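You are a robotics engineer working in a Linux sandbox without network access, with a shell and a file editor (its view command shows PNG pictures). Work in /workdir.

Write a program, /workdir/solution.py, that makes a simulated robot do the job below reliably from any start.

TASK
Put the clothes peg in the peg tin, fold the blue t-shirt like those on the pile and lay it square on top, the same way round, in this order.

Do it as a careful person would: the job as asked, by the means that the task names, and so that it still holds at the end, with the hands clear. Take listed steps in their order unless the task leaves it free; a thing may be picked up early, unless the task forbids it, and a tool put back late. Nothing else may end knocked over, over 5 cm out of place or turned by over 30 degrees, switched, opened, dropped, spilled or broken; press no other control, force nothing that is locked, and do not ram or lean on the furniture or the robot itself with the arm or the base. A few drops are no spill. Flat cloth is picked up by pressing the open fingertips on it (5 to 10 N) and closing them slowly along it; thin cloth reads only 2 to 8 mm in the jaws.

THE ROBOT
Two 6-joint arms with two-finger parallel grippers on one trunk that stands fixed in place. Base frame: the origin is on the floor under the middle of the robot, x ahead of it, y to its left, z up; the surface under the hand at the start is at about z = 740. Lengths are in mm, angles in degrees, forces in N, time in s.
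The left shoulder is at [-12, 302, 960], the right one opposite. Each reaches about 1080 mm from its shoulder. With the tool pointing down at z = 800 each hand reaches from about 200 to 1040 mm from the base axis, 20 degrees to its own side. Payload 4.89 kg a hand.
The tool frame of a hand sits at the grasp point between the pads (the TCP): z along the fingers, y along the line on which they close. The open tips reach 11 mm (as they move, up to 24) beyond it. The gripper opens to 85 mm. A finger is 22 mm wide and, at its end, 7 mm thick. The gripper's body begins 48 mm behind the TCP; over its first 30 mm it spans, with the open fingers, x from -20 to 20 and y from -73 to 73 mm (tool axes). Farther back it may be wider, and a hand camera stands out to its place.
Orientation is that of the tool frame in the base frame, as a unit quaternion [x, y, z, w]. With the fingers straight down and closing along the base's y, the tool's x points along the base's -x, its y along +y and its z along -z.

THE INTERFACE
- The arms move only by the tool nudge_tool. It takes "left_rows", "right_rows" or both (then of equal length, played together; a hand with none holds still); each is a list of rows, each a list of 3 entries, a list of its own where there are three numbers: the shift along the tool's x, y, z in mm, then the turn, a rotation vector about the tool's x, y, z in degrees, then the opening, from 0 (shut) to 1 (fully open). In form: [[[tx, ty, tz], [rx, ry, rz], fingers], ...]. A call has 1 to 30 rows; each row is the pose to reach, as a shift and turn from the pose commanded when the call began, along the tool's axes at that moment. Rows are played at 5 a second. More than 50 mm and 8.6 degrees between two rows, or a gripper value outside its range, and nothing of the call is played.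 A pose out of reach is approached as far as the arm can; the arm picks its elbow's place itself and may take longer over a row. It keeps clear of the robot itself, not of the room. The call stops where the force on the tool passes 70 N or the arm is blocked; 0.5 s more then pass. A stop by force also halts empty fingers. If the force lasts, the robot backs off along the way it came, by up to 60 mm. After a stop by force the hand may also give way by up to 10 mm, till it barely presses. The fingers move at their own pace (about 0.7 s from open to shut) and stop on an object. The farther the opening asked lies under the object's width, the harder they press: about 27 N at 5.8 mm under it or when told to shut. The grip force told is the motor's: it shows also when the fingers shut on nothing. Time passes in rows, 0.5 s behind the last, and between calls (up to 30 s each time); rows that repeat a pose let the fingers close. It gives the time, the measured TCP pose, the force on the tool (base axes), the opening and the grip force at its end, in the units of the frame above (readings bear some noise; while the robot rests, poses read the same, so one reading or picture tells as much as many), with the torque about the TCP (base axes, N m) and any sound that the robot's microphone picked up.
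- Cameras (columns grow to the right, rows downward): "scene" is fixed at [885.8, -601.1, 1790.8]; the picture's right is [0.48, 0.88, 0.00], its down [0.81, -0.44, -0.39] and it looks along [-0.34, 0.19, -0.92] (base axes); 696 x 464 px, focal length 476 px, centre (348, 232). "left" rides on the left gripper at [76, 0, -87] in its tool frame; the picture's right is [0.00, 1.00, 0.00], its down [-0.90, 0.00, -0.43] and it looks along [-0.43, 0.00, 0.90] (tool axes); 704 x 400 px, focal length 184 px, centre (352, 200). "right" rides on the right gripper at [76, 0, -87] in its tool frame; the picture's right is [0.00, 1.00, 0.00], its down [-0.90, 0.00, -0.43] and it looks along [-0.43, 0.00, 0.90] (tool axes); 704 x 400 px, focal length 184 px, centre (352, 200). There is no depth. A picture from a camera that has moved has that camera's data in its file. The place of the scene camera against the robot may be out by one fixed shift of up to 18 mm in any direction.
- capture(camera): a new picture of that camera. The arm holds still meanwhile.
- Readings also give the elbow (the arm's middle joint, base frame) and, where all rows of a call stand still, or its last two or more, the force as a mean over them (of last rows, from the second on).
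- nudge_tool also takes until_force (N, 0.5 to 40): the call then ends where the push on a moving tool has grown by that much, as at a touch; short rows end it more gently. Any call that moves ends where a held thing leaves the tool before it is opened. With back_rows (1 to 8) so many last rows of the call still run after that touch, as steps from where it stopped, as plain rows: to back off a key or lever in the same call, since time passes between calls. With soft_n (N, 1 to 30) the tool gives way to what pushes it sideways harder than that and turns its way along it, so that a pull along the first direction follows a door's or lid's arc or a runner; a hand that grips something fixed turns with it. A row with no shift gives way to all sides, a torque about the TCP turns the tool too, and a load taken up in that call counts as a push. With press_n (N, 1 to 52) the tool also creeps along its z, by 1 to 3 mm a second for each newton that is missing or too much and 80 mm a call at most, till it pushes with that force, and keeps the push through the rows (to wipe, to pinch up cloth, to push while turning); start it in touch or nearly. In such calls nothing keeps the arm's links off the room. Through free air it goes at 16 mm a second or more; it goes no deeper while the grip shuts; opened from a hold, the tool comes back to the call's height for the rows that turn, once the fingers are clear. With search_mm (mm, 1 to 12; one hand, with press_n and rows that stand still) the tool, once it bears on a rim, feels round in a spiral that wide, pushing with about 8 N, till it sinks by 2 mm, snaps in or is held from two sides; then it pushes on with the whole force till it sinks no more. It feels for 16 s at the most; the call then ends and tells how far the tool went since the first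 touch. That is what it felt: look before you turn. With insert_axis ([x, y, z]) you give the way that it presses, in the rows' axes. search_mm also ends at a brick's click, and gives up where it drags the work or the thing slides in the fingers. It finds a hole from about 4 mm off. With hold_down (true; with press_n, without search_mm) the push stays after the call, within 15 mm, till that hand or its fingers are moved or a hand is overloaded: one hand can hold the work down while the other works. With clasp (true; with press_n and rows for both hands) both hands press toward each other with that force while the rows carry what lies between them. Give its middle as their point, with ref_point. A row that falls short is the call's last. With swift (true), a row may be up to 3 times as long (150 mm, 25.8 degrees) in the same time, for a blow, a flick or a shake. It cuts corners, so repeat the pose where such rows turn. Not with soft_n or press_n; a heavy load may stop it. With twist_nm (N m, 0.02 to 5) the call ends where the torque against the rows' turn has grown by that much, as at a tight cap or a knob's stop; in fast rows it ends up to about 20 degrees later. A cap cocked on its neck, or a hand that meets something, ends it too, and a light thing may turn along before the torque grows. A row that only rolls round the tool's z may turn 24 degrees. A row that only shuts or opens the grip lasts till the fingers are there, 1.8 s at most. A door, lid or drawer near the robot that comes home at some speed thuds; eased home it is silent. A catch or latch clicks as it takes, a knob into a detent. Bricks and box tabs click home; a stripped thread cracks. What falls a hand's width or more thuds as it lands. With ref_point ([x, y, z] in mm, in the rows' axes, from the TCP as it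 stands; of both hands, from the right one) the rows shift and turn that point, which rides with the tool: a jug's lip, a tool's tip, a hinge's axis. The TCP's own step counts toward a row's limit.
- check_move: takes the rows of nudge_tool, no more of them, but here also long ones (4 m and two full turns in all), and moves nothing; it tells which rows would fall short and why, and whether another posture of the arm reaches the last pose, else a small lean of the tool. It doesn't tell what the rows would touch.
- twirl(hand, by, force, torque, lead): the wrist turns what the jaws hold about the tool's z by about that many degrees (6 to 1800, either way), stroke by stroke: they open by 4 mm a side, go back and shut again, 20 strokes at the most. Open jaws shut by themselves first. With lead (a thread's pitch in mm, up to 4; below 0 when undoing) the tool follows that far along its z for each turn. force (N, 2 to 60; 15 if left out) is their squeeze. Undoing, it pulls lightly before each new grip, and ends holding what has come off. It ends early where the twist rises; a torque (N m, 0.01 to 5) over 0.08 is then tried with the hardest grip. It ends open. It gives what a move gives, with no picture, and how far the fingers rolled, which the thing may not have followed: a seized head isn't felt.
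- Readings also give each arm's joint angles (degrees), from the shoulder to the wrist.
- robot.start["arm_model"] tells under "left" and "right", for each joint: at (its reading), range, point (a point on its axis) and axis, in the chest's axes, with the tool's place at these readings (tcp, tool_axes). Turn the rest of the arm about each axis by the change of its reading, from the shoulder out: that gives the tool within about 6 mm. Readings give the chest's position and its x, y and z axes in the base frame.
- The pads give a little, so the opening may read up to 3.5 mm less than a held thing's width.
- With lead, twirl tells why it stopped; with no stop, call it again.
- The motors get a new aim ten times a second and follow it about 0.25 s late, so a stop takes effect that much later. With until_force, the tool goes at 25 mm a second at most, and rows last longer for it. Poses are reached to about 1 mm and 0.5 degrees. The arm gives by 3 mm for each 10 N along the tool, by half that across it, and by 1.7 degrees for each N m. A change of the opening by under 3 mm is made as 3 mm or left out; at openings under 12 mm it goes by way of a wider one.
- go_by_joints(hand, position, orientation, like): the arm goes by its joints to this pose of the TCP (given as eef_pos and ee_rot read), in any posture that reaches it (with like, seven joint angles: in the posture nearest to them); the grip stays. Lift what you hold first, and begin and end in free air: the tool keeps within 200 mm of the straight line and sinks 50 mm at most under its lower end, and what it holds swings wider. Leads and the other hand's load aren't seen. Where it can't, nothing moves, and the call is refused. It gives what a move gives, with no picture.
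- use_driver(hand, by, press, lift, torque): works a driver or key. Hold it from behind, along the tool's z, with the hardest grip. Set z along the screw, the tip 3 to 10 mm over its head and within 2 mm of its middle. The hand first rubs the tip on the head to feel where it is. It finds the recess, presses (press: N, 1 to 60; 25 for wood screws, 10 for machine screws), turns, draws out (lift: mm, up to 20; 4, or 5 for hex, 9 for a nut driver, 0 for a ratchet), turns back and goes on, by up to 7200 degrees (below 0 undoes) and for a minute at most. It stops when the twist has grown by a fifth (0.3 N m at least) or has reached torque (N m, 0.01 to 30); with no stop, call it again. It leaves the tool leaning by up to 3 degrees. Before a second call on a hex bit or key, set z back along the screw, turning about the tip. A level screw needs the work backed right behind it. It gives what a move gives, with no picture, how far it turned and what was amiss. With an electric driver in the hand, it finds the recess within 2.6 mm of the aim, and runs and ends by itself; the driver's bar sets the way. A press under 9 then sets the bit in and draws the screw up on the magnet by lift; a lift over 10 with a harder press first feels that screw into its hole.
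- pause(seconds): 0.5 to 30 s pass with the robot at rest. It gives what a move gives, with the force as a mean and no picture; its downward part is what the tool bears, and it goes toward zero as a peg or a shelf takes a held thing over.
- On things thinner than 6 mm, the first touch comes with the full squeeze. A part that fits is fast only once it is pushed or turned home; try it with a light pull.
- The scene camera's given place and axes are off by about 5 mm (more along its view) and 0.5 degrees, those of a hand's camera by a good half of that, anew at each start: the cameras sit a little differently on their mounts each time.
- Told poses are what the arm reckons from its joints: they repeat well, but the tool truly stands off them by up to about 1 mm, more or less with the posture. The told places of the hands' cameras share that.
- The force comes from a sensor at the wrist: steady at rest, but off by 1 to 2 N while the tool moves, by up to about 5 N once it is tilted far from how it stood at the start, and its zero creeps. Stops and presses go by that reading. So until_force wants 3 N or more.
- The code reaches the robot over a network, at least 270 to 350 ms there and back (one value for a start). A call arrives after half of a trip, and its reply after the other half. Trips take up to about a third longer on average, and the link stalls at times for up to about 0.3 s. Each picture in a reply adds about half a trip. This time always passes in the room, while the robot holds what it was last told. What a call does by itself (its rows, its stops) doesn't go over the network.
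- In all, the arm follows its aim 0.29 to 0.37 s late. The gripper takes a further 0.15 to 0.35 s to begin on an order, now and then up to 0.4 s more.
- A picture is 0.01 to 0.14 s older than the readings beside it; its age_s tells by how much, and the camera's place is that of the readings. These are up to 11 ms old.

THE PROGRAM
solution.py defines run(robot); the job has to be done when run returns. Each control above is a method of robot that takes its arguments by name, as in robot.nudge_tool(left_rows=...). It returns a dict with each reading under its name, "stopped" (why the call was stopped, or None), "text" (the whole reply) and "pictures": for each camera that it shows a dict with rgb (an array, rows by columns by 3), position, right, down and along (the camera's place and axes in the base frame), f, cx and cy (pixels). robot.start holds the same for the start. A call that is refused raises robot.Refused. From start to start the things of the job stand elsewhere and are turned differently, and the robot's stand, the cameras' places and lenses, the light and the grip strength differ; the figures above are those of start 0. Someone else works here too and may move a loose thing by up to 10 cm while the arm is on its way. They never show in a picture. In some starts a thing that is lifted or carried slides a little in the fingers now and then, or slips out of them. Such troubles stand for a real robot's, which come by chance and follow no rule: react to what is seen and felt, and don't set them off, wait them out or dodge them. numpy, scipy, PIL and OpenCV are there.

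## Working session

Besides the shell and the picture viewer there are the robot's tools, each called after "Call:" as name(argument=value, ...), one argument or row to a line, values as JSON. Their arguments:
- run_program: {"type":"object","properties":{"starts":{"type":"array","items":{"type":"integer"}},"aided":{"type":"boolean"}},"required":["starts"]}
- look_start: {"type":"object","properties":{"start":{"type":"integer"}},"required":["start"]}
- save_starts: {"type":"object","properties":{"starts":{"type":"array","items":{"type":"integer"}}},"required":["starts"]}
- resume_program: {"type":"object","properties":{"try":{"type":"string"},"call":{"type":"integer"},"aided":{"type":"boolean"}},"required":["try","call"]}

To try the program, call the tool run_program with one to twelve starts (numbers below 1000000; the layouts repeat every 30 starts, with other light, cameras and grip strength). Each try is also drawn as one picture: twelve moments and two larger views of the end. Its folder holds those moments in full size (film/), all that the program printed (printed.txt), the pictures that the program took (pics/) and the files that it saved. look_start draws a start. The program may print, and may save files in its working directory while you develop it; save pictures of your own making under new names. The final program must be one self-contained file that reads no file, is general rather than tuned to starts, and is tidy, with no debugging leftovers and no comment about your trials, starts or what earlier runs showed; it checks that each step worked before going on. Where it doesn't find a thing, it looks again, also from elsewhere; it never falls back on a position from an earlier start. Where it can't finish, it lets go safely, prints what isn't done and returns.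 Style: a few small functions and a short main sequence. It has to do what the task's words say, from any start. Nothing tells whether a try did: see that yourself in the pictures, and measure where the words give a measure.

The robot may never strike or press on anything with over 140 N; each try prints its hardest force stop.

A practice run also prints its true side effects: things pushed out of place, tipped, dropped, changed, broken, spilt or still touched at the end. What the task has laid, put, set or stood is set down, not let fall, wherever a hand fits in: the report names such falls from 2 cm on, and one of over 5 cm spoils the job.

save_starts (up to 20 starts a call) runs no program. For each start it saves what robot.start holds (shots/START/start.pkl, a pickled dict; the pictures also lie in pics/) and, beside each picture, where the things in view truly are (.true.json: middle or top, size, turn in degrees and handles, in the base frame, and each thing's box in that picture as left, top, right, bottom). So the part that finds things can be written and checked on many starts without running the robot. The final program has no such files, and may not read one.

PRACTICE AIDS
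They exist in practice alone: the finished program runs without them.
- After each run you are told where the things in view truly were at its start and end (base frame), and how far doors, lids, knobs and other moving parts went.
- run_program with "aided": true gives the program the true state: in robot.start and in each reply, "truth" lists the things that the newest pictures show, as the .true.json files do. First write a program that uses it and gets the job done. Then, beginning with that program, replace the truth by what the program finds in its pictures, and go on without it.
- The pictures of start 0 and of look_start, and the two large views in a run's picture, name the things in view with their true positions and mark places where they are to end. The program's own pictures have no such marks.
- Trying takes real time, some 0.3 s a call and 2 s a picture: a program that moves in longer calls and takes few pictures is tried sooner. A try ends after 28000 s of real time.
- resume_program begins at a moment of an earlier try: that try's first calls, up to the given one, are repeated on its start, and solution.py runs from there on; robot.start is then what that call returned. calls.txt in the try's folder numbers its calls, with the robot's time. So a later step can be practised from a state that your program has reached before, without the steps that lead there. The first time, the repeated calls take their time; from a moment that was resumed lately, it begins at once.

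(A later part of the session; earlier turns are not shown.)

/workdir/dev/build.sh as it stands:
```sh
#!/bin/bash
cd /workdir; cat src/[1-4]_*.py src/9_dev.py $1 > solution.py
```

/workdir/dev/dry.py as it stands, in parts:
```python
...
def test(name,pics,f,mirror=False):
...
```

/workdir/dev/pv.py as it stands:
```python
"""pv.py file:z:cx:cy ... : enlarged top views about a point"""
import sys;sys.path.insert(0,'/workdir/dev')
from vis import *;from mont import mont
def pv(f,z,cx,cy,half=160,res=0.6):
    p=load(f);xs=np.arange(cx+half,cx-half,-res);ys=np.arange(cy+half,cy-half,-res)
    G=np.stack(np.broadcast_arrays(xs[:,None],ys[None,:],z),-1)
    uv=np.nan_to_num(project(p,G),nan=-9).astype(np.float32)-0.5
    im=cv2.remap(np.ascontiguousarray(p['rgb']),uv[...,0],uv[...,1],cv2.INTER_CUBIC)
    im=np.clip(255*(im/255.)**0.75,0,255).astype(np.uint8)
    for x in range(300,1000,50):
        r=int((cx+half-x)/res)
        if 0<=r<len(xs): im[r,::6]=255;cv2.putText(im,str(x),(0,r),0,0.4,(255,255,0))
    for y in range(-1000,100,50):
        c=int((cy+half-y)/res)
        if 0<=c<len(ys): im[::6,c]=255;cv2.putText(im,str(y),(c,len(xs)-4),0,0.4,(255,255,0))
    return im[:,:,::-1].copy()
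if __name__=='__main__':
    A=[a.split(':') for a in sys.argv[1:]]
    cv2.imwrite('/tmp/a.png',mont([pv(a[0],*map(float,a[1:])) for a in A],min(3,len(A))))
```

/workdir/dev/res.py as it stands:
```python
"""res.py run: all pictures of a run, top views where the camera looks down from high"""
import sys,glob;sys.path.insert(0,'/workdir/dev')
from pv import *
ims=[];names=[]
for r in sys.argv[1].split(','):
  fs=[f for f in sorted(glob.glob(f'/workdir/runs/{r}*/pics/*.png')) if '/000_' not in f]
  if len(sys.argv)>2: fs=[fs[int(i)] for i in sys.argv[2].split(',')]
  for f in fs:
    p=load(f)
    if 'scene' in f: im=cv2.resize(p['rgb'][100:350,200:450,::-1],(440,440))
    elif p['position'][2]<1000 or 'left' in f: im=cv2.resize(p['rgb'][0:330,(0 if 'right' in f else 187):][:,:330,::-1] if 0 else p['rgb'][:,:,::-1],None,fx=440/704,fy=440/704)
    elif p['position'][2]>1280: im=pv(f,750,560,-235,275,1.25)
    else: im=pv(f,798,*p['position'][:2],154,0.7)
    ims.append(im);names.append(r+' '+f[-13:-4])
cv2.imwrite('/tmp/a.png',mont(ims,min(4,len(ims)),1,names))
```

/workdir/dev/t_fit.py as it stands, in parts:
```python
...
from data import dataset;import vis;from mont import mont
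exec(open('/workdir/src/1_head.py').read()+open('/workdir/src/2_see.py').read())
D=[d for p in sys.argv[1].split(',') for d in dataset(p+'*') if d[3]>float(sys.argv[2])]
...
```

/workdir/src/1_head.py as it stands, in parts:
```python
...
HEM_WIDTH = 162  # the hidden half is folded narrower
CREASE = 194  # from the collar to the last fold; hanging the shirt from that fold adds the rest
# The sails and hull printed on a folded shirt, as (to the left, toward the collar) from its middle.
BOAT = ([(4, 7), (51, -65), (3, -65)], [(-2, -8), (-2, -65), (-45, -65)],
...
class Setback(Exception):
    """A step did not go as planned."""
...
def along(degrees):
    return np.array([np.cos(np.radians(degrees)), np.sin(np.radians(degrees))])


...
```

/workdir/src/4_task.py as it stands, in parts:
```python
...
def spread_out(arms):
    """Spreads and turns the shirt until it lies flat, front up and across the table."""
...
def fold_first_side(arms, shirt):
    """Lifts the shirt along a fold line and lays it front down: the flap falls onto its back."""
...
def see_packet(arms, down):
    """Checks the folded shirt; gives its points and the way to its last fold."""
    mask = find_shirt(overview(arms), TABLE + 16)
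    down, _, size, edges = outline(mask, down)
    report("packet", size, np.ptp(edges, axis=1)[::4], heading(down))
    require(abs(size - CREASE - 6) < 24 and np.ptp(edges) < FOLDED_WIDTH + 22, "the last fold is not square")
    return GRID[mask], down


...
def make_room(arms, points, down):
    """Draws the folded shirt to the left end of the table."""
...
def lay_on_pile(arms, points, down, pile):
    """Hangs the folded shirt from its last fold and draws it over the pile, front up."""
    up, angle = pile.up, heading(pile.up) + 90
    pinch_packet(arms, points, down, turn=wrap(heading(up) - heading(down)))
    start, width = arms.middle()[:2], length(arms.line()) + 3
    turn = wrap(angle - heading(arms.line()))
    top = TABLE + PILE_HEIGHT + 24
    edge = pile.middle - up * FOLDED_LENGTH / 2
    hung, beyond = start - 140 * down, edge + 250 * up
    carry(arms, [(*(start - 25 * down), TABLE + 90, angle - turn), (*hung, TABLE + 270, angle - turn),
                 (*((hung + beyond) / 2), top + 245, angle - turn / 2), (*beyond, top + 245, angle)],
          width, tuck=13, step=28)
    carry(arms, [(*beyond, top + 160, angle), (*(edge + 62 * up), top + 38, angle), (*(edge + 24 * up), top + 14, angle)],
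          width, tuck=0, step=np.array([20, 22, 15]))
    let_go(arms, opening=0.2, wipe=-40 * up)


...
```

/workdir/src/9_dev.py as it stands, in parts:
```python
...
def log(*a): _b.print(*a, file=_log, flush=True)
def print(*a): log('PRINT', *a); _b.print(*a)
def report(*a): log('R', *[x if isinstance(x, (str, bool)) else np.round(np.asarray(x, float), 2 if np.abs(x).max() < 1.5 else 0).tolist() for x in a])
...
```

```bash
cd /workdir; cut -c1-260 runs/025_start10/log.txt | grep -vE 'overview|look_down'; python dev/res.py 025
```

```text
#2 cap right [[658, -437, 742], [508, -437, 751], [588, -103, 756], [746, -105, 752]] [520.0, -19.0, 744.0] 0.72 764.0
R first side 79.0 230.0 425.0 0.92 0.77
#3 [11 t=213] pinch<fold_second_side l [734, -118, 766, -90, 0, 0] F[-1, 0, 0] g33.9/0 r [651, -424, 767, -90, 0, 0] F[0, 0, 1] g33.6/0 gap172/22 
#4 [54 t=220] pinch<fold_second_side l [734, -118, 766, -90, 0, 0] F[-1, 0, 7] g3.5/24 r [651, -425, 767, -90, 0, 0] F[-1, 0, 7] g3.5/10 gap172/23 
#5 [72 t=224] turn_over<fold_second_side l [498, -108, 785, -90, 40, 0] F[-1, -1, -1] g3.5/24 r [555, -425, 776, -90, 40, 0] F[0, 1, 0] g3.2/9 gap174/144 
#6 [80 t=226] let_go<fold_second_side l [498, -108, 785, -90, 40, 0] F[-1, -1, -1] g16.6/0 r [555, -425, 776, -90, 40, 0] F[0, 1, 0] g17.3/0 gap175/144 
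#7 [88 t=228] let_go<fold_second_side l [465, -108, 954, -90, 40, 0] F[-1, -1, -1] g16.6/0 r [524, -425, 946, -90, 40, 0] F[0, 0, 0] g17.3/0 gap175/192 
#9 cap right [[564, -436, 752], [520, -437, 751], [595, -112, 754], [507, -101, 767]] [531.0, -23.0, 743.0] 0.5 767.0
R strip 432.0 [176.0, 172.0, 168.0, 164.0, 166.0, 168.0, 166.0, 162.0] -91.0
#10 [96 t=238] pinch<fold_in_half l [465, -434, 769, 2, 34, 1] F[-1, -1, 0] g38.4/1 r [586, -431, 768, 2, -10, 0] F[0, 0, 3] g38.7/1 gap41/281 
#11 [118 t=242] pinch<fold_in_half l [468, -434, 768, 2, 34, 1] F[-2, -1, 8] g3.8/24 r [586, -431, 770, 2, -10, 0] F[-2, 1, 8] g4.5/24 gap38/279 
#12 [148 t=249] turn_over<fold_in_half l [472, 10, 784, 2, 34, 1] F[-2, -1, -1] g3.5/24 r [590, 3, 784, 2, -10, 0] F[0, -1, 0] g3.8/23 gap38/-14 
#13 [157 t=251] let_go<fold_in_half l [472, 10, 784, 2, 34, 1] F[-2, 0, 0] g21.8/0 r [590, 3, 784, 2, -10, 0] F[0, 0, 0] g21.1/0 gap38/-14 
#14 [167 t=253] let_go<fold_in_half l [471, 11, 954, 2, 34, 1] F[-1, -1, -2] g21.8/0 r [590, 3, 954, 2, -10, 0] F[-1, 0, 0] g21.1/0 gap39/53 
#16 cap right [[556, 34, 750], [521, 39, 753], [597, -65, 753], [504, -55, 758]] [526.0, 19.0, 742.0] 0.25 779.0
R packet 217.0 [177.0, 175.0, 177.0, 177.0, 173.0, 171.0] -86.0
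#18 cap right [[556, 34, 750], [521, 39, 753], [597, -65, 753], [504, -55, 758]] [526.0, 19.0, 742.0] 0.25 779.0
#20 cap right (500, -795, -87) (505, -792, -88) [[556, 34, 750], [521, 39, 753], [597, -65, 753], [504, -55, 758]] [526.0, 19.0, 742.0] 0.25 779.0
#21 [179 t=270] slide_to<fetch r [506, -820, 761, 94, -1, 15] F[0, 0, 1] g85.1/0 gap679/261 
#22 [187 t=277] slide_to<fetch r [504, -410, 764, 93, -1, 15] F[1, -2, 4] g85.1/1 gap467/261 
#23 [189 t=280] slide_to<fetch r [505, -440, 958, 94, -1, 15] F[0, 0, 0] g85.1/0 gap459/261 
#25 cap right (491, -308, -85) (494, -303, -85) [[556, 34, 750], [521, 39, 753], [597, -65, 753], [504, -55, 758]] [526.0, 19.0, 742.0] 0.25 779.0
#26 [197 t=288] pinch<pinch_packet l [604, -164, 774, -1, -17, 1] F[1, 0, 3] g40.6/1 r [474, -162, 773, -1, 17, 0] F[0, 0, 2] g40.6/0 gap42/87 
#27 [234 t=292] pinch<pinch_packet l [603, -164, 773, -1, -17, 0] F[1, 0, 7] g5.8/17 r [474, -162, 773, -1, 17, 0] F[-1, 0, 8] g7.0/21 gap40/87 
#28 [278 t=299] carry<lay_on_pile l [619, -233, 1047, 95, 2, -30] F[0, -1, 0] g3.8/24 r [628, -364, 1048, 95, -2, 30] F[0, 1, 0] g6.1/19 gap87/134 
#29 [306 t=304] carry<lay_on_pile l [393, -249, 821, 95, 2, -30] F[3, -1, 3] g3.8/23 r [403, -382, 821, 95, -3, 30] F[1, 0, 2] g6.4/18 gap89/142 
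#30 [317 t=306] let_go<lay_on_pile l [393, -249, 820, 95, 2, -30] F[1, -1, 1] g16.6/0 r [402, -382, 821, 95, -3, 30] F[1, 0, 1] g17.3/0 gap88/142 
#31 [329 t=309] let_go<lay_on_pile l [353, -252, 990, 95, 2, -30] F[1, -1, -1] g16.6/0 r [362, -386, 991, 95, -2, 29] F[0, 1, 0] g17.3/0 gap88/275 
#32 [331 t=312] check_neat<entry l [419, 130, 1130, 0, 0, 0] F[0, -1, 0] g16.6/0 gap464/263 
#34 cap right (487, -307, -85) (490, -302, -85) [[566, -219, 793], [571, -334, 786], [504, -252, 802], [515, -340, 799]] [572.0, -326.0, 786.0] 0.26 819.0 [[567, -404, 791], [560, -209, 794], [369, -245, 797], [367, -377, 801]]
R laid [1.0, 9.0, -17.0, 6.0] [195.0, 191.0, 183.0, 175.0, 167.0, 163.0] 2.0 -7.0 -26.0 -11.0
PRINT the shirt does not lie neatly on the pile
#35 [338 t=318] side_view<entry l [420, 130, 1130, 0, 0, 0] F[1, 0, 0] g16.6/0 gap326/262 
#36 [343 t=322] side_view<entry r [528, -509, 780, 0, 0, 35] F[1, 0, 1] g84.8/0 gap593/262 
#37 cap right (487, -307, -85) (490, -302, -85) [[566, -219, 793], [571, -334, 786], [504, -252, 802], [515, -340, 799]] [572.0, -326.0, 786.0] 0.26 819.0 [[567, -404, 791], [560, -209, 794], [369, -245, 797], [367, -377, 801]]
#38 [346 t=324] side_view<entry r [527, -508, 1000, 0, 0, 0] F[0, 0, 0] g84.8/0 gap466/262 
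#40 cap right [[566, -219, 793], [571, -334, 786], [504, -252, 802], [515, -340, 799]] [572.0, -326.0, 786.0] 0.26 819.0 [[567, -404, 791], [560, -209, 794], [369, -245, 797], [367, -377, 801]]
#41 [353 t=331] pinch<clear_pile r [492, -308, 836, 0, 0, 0] F[0, 0, 0] g50.9/0 gap322/262 
#42 [382 t=337] pinch<clear_pile r [492, -307, 816, 0, 0, 0] F[-1, -1, 6] g1.6/23 gap328/262 
#43 [422 t=344] clear_pile<persist r [782, -280, 917, 0, 0, 0] F[0, 0, 0] g1.6/24 gap367/262 
#44 [434 t=346] clear_pile<persist r [770, -280, 810, 0, 0, 0] F[0, 0, 1] g1.6/24 gap381/262 
#45 [444 t=348] let_go<clear_pile r [769, -280, 810, 0, 0, 0] F[0, 0, 1] g51.2/0 gap381/262 
#46 [450 t=350] let_go<clear_pile r [769, -280, 980, 0, 0, 0] F[-1, 0, 0] g51.2/0 gap360/262 
#48 cap right [[679, -214, 750], [655, -334, 754], [845, -336, 742], [787, -263, 765]] [893.0, -225.0, 789.0] 0.27 834.0
#50 cap right (487, -307, -85) (490, -302, -85) [[679, -214, 750], [655, -334, 754], [845, -336, 742], [787, -263, 765]] [893.0, -225.0, 789.0] 0.27 834.0
#51 [459 t=363] slide_to<put_back r [476, -303, 761, -85, 1, -15] F[0, 0, 0] g85.1/0 gap290/259 
#52 [466 t=370] slide_to<put_back r [492, -671, 761, -85, 2, -15] F[-1, 0, 0] g85.1/0 gap583/262 
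#53 [467 t=372] slide_to<put_back r [492, -661, 961, -85, 2, -15] F[0, 0, 0] g85.1/0 gap531/263 
#55 cap right (502, -790, -86) (508, -783, -84) [[679, -214, 750], [655, -334, 754], [845, -336, 742], [787, -263, 765]] [893.0, -225.0, 789.0] 0.27 834.0
R back [2.0, 5.0] 4.0
PRINT True
#57 cap right [[679, -214, 750], [655, -334, 754], [845, -336, 742], [787, -263, 765]] [893.0, -225.0, 789.0] 0.27 834.0
```

View /tmp/a.png

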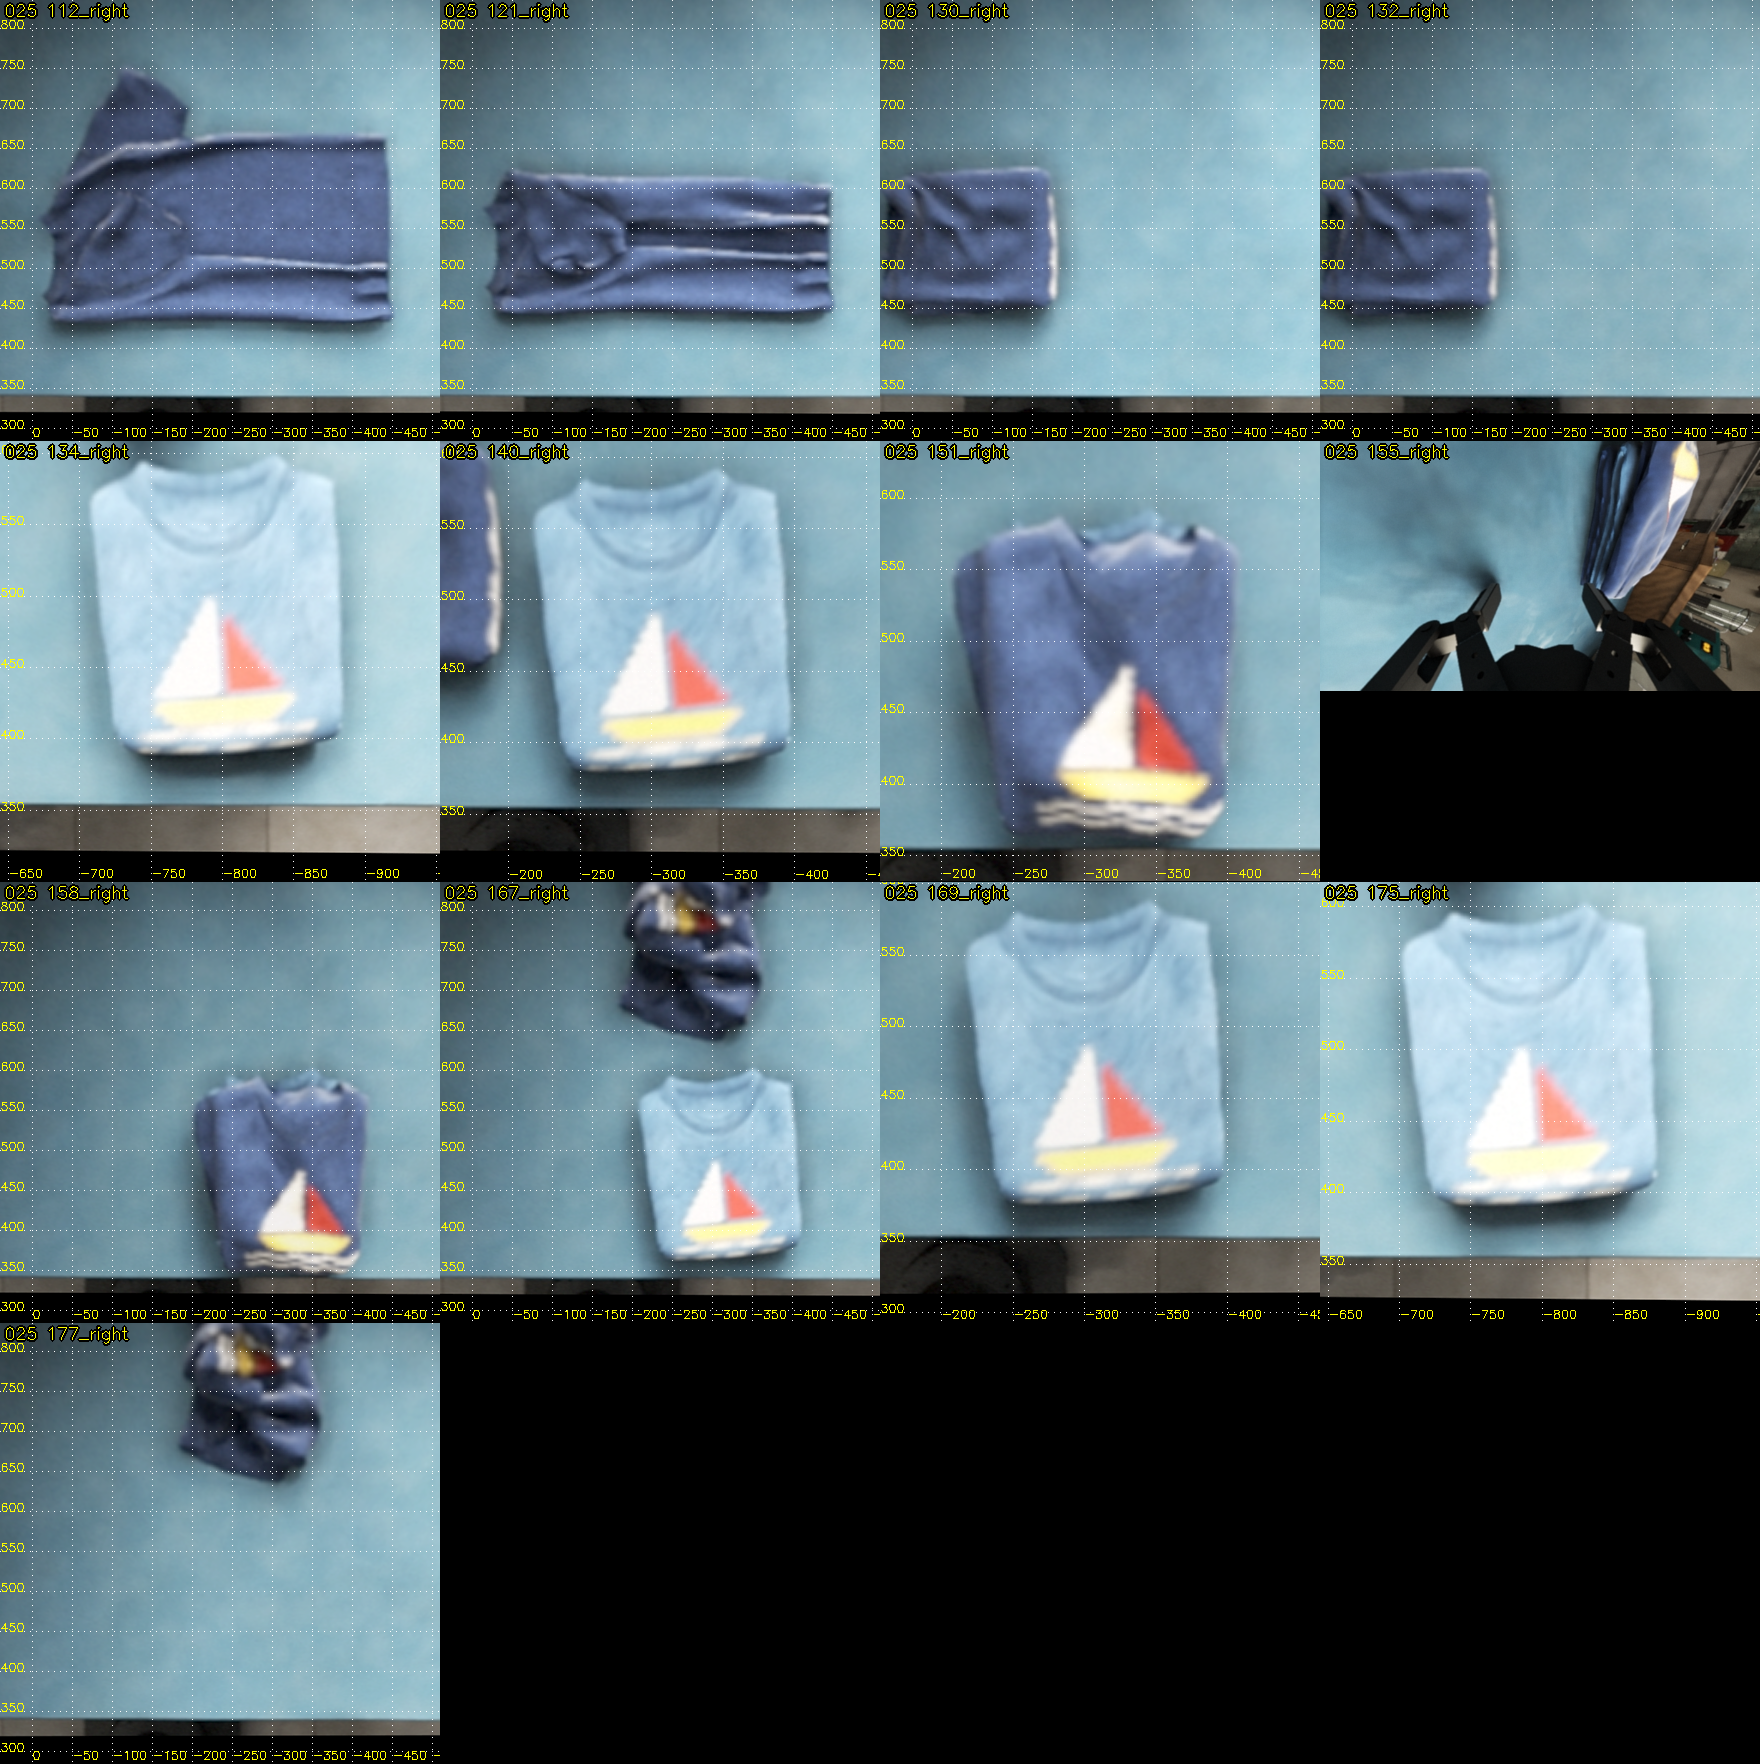

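```bash
cd /workdir; python - <<'EOF'
def sub(f,a,b):
    s=open(f).read(); assert s.count(a)==1,(f,a,s.count(a)); open(f,'w').write(s.replace(a,b))
sub('src/1_head.py','CREASE = 194','CREASE = 202')
sub('src/1_head.py','# The sails and hull','TUCK = 8  # the extra lean of the hands that keeps the hanging shirt\'s flaps shut\n# The sails and hull')
sub('src/4_task.py','tuck=13','tuck=TUCK')
sub('src/4_task.py','edge + 62 * up','edge + 66 * up')
sub('src/4_task.py','edge + 24 * up','edge + 28 * up')
sub('src/4_task.py','abs(size - CREASE - 6) < 24','abs(size - CREASE - 12) < 24')
EOF
cat > dev/b1.py <<'EOF'

_fold = fold_onto_pile
def fold_onto_pile(arms, pile):
    global TUCK
    if arms.state['t'] > 560:
        raise Setback('dev time cap')
    TUCK = (3, 8, 13)[int(abs(arms.robot.start['pictures']['scene']['position'][0]) * 10 + arms.state['t']) % 3]
    report('tuck', TUCK)
    return _fold(arms, pile)
EOF
dev/build.sh dev/b1.py; python - <<'EOF'
import sys;sys.path.insert(0,'/workdir/dev')
exec(open('/workdir/dev/dry.py').read().split("if __name__")[0])
test('heap',['008_start18/pics/013_right.png','008_start18/pics/020_left.png','009_start18/pics/033_right.png','009_start18/pics/060_right.png'],lambda a:fold_first_side(a,spread_out(a)))
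def f(a):
    p,d=see_packet(a,along(90));make_room(a,p,d)
test('room',['017_start3/pics/114_right.png'],f)
print(open('/tmp/dry/log.txt').read()[-4200:])
EOF
```

```text
===== heap
#1 [0 t=2] overview<spread_out l [420, 130, 1130, 0, 0, 0] F[0, 0, 0] g85.0/0 r [620, -280, 1213, 0, 0, 0] F[0, 0, 0] g85.0/0 gap314/262 
#2 cap right [[551, -437, 741], [531, -386, 742], [548, -278, 741], [616, -433, 741]] [559.0, -364.0, 796.0] 0.18 857.0
R state 0.24 0.19 False 165.0 0.84
#3 [1 t=6] pinch<shake_out r [638, -443, 766, -38, 0, 0] F[0, 0, 0] g51.0/0 gap464/262 
#4 [1 t=8] pinch<shake_out r [638, -443, 766, -38, 0, 0] F[0, 0, 0] g4/25 gap464/262 
#5 [1 t=14] shake_out<spread_out l [541, -69, 1104, 0, 0, 0] F[0, 0, 0] g85.0/0 r [560, -499, 880, -38, 0, 0] F[0, 0, 0] g4/25 gap271/222 
#6 [1 t=16] shake_out<spread_out l [560, -100, 1100, 0, 0, 0] F[0, 0, 0] g85.0/0 r [560, -560, 820, -38, 0, 0] F[0, 0, 0] g4/25 gap305/231 
line 517, in shake_out
  File "<string>", line 332, in look
  File "<string>", line 830, in capture
  File "<string>", line 11, in cap
  File "/workdir/dev/vis.py", line 4, in load
    d={k:np.array(v) if isinstance(v,list) else v for k,v in json.load(open(f.replace('.png','.json'))).items()}
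                                                                       ~~~~^^^^^^^^^^^^^^^^^^^^^^^^^^^
FileNotFoundError: [Errno 2] No such file or directory: '/workdir/runs/008_start18/pics/020_left.json'

===== room
#1 [0 t=2] overview<see_packet l [420, 130, 1130, 0, 0, 0] F[0, 0, 0] g85.0/0 r [620, -280, 1213, 0, 0, 0] F[0, 0, 0] g85.0/0 gap314/262 
#2 cap right [[551, -437, 741], [531, -386, 742], [548, -278, 741], [616, -433, 741]] [559.0, -364.0, 796.0] 0.18 857.0
R packet 229.0 [173.0, 175.0, 177.0, 177.0, 177.0, 177.0, 177.0] 94.0
#3 [0 t=6] pinch<pinch_packet l [440, -271, 773, 7, 17, 2] F[0, 0, 0] g40.8/0 r [574, -255, 773, 7, -17, -2] F[0, 0, 0] g40.8/0 gap47/211 
#4 [0 t=8] pinch<pinch_packet l [440, -271, 773, 7, 17, 2] F[0, 0, 0] g4/25 r [574, -255, 773, 7, -17, -2] F[0, 0, 0] g4/25 gap47/211 
#5 [0 t=12] carry<make_room l [427, -35, 777, 0, 17, 0] F[0, 0, 0] g4/25 r [563, -35, 777, 0, -17, 0] F[0, 0, 0] g4/25 gap47/25 
#6 [0 t=13] let_go<make_room l [427, -35, 777, 0, 17, 0] F[0, 0, 0] g21.2/0 r [563, -35, 777, 0, -17, 0] F[0, 0, 0] g21.2/0 gap47/25 
#7 [0 t=15] let_go<make_room l [427, -35, 947, 0, 17, 0] F[0, 0, 0] g21.2/0 r [563, -35, 947, 0, -17, 0] F[0, 0, 0] g21.2/0 gap47/85 
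-> None
```

```bash
cd /workdir; python - <<'EOF'
import sys,glob;sys.path.insert(0,'/workdir/dev')
exec(open('/workdir/dev/dry.py').read().split("if __name__")[0])
L=[f[len(R):] for f in sorted(glob.glob(R+'017_start3/pics/*_left.png'))][1]
test('heap',['008_start18/pics/013_right.png',L,'017_start3/pics/049_right.png','017_start3/pics/085_right.png'],lambda a:fold_first_side(a,spread_out(a)))
print('\n'.join(l[:150] for l in open('/tmp/dry/log.txt').read().split('\n') if 'let_go' not in l and 'cap' not in l)[-3300:])
EOF
```

```text
===== heap
#1 [0 t=2] overview<spread_out l [420, 130, 1130, 0, 0, 0] F[0, 0, 0] g85.0/0 r [620, -280, 1213, 0, 0, 0] F[0, 0, 0] g85.0/0 gap314/262 
R state 0.24 0.19 False 165.0 0.84
#3 [1 t=6] pinch<shake_out r [638, -443, 766, -38, 0, 0] F[0, 0, 0] g51.0/0 gap464/262 
#4 [1 t=8] pinch<shake_out r [638, -443, 766, -38, 0, 0] F[0, 0, 0] g4/25 gap464/262 
#5 [1 t=14] shake_out<spread_out l [541, -69, 1104, 0, 0, 0] F[0, 0, 0] g85.0/0 r [560, -499, 880, -38, 0, 0] F[0, 0, 0] g4/25 gap271/222 
#6 [1 t=16] shake_out<spread_out l [560, -100, 1100, 0, 0, 0] F[0, 0, 0] g85.0/0 r [560, -560, 820, -38, 0, 0] F[0, 0, 0] g4/25 gap305/231 
#8 [1 t=20] pinch<shake_out l [567, -178, 766, 87, 0, 0] F[0, 0, 0] g51.0/0 gap208/76 
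#9 [1 t=22] pinch<shake_out l [567, -178, 766, 87, 0, 0] F[0, 0, 0] g4/25 gap208/76 
#10 [1 t=25] carry<spread l [620, -74, 1150, 88, 0, 0] F[0, 0, 0] g4/25 r [620, -446, 1150, -37, 0, 0] F[0, 0, 0] g4/25 gap193/200 
#11 [1 t=26] carry<spread l [620, -44, 1150, 88, 0, 0] F[0, 0, 0] g4/25 r [620, -476, 1150, -37, 0, 0] F[0, 0, 0] g4/25 gap252/175 as much as was aske
#12 [1 t=32] carry<spread l [430, -52, 773, 88, 0, 0] F[0, 0, 0] g4/25 r [430, -468, 773, -37, 0, 0] F[0, 0, 0] g4/25 gap237/136 
#15 [1 t=39] overview<spread_out l [420, 130, 1130, 0, 0, 0] F[0, 0, 0] g85.0/0 r [620, -280, 1213, 0, 0, 0] F[0, 0, 0] g85.0/0 gap314/262 
R state 0.88 0.56 False 135.0 0.84
R hold 1.0 0.0 [421.0, -54.0] [636.0, -300.0]
#17 [1 t=42] pinch<spread_out l [421, -54, 766, -49, 0, 0] F[0, 0, 0] g46.8/0 r [636, -300, 766, -49, 0, 0] F[0, 0, 0] g46.8/0 gap156/134 
#18 [1 t=44] pinch<spread_out l [421, -54, 766, -49, 0, 0] F[0, 0, 0] g4/25 r [636, -300, 766, -49, 0, 0] F[0, 0, 0] g4/25 gap156/134 
#19 [1 t=47] carry<spread l [620, -64, 1200, -90, 2, -1] F[0, 0, 0] g4/25 r [620, -380, 1200, -90, 0, 0] F[0, 0, 0] g4/25 gap169/204 
#20 [1 t=49] carry<spread l [620, -24, 1200, -90, 1, -1] F[0, 0, 0] g4/25 r [620, -420, 1200, -90, 0, 0] F[0, 0, 0] g4/25 gap248/181 as much as was as
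#21 [1 t=55] carry<spread l [420, -32, 773, -90, 0, 0] F[0, 0, 0] g4/25 r [420, -412, 773, -90, 0, 0] F[0, 0, 0] g4/25 gap230/130 
#24 [1 t=62] overview<spread_out l [420, 130, 1130, 0, 0, 0] F[0, 0, 0] g85.0/0 r [620, -280, 1213, 0, 0, 0] F[0, 0, 0] g85.0/0 gap314/262 
R state 0.93 0.87 True 105.0 0.92
#26 [2 t=66] pinch<fold_first_side l [552, -5, 766, -72, 0, 0] F[0, 0, 0] g42.5/0 r [663, -339, 766, -72, 0, 0] F[0, 0, 0] g42.5/0 gap202/25 
#27 [2 t=67] pinch<fold_first_side l [552, -5, 766, -72, 0, 0] F[0, 0, 0] g4/25 r [663, -339, 766, -72, 0, 0] F[0, 0, 0] g4/25 gap202/25 
#28 [2 t=70] carry<spread l [620, -63, 1140, -90, 0, 0] F[0, 0, 0] g4/25 r [620, -405, 1140, -90, 0, 0] F[0, 0, 0] g4/25 gap192/165 
#29 [2 t=72] carry<spread l [620, -25, 1140, -90, 0, 0] F[0, 0, 0] g4/25 r [620, -443, 1140, -90, 0, 0] F[0, 0, 0] g4/25 gap268/150 as much as was ask
#30 [2 t=78] carry<spread l [438, -33, 773, -90, 0, 0] F[0, 0, 0] g4/25 r [438, -435, 773, -90, 0, 0] F[0, 0, 0] g4/25 gap252/117 
-> None
```

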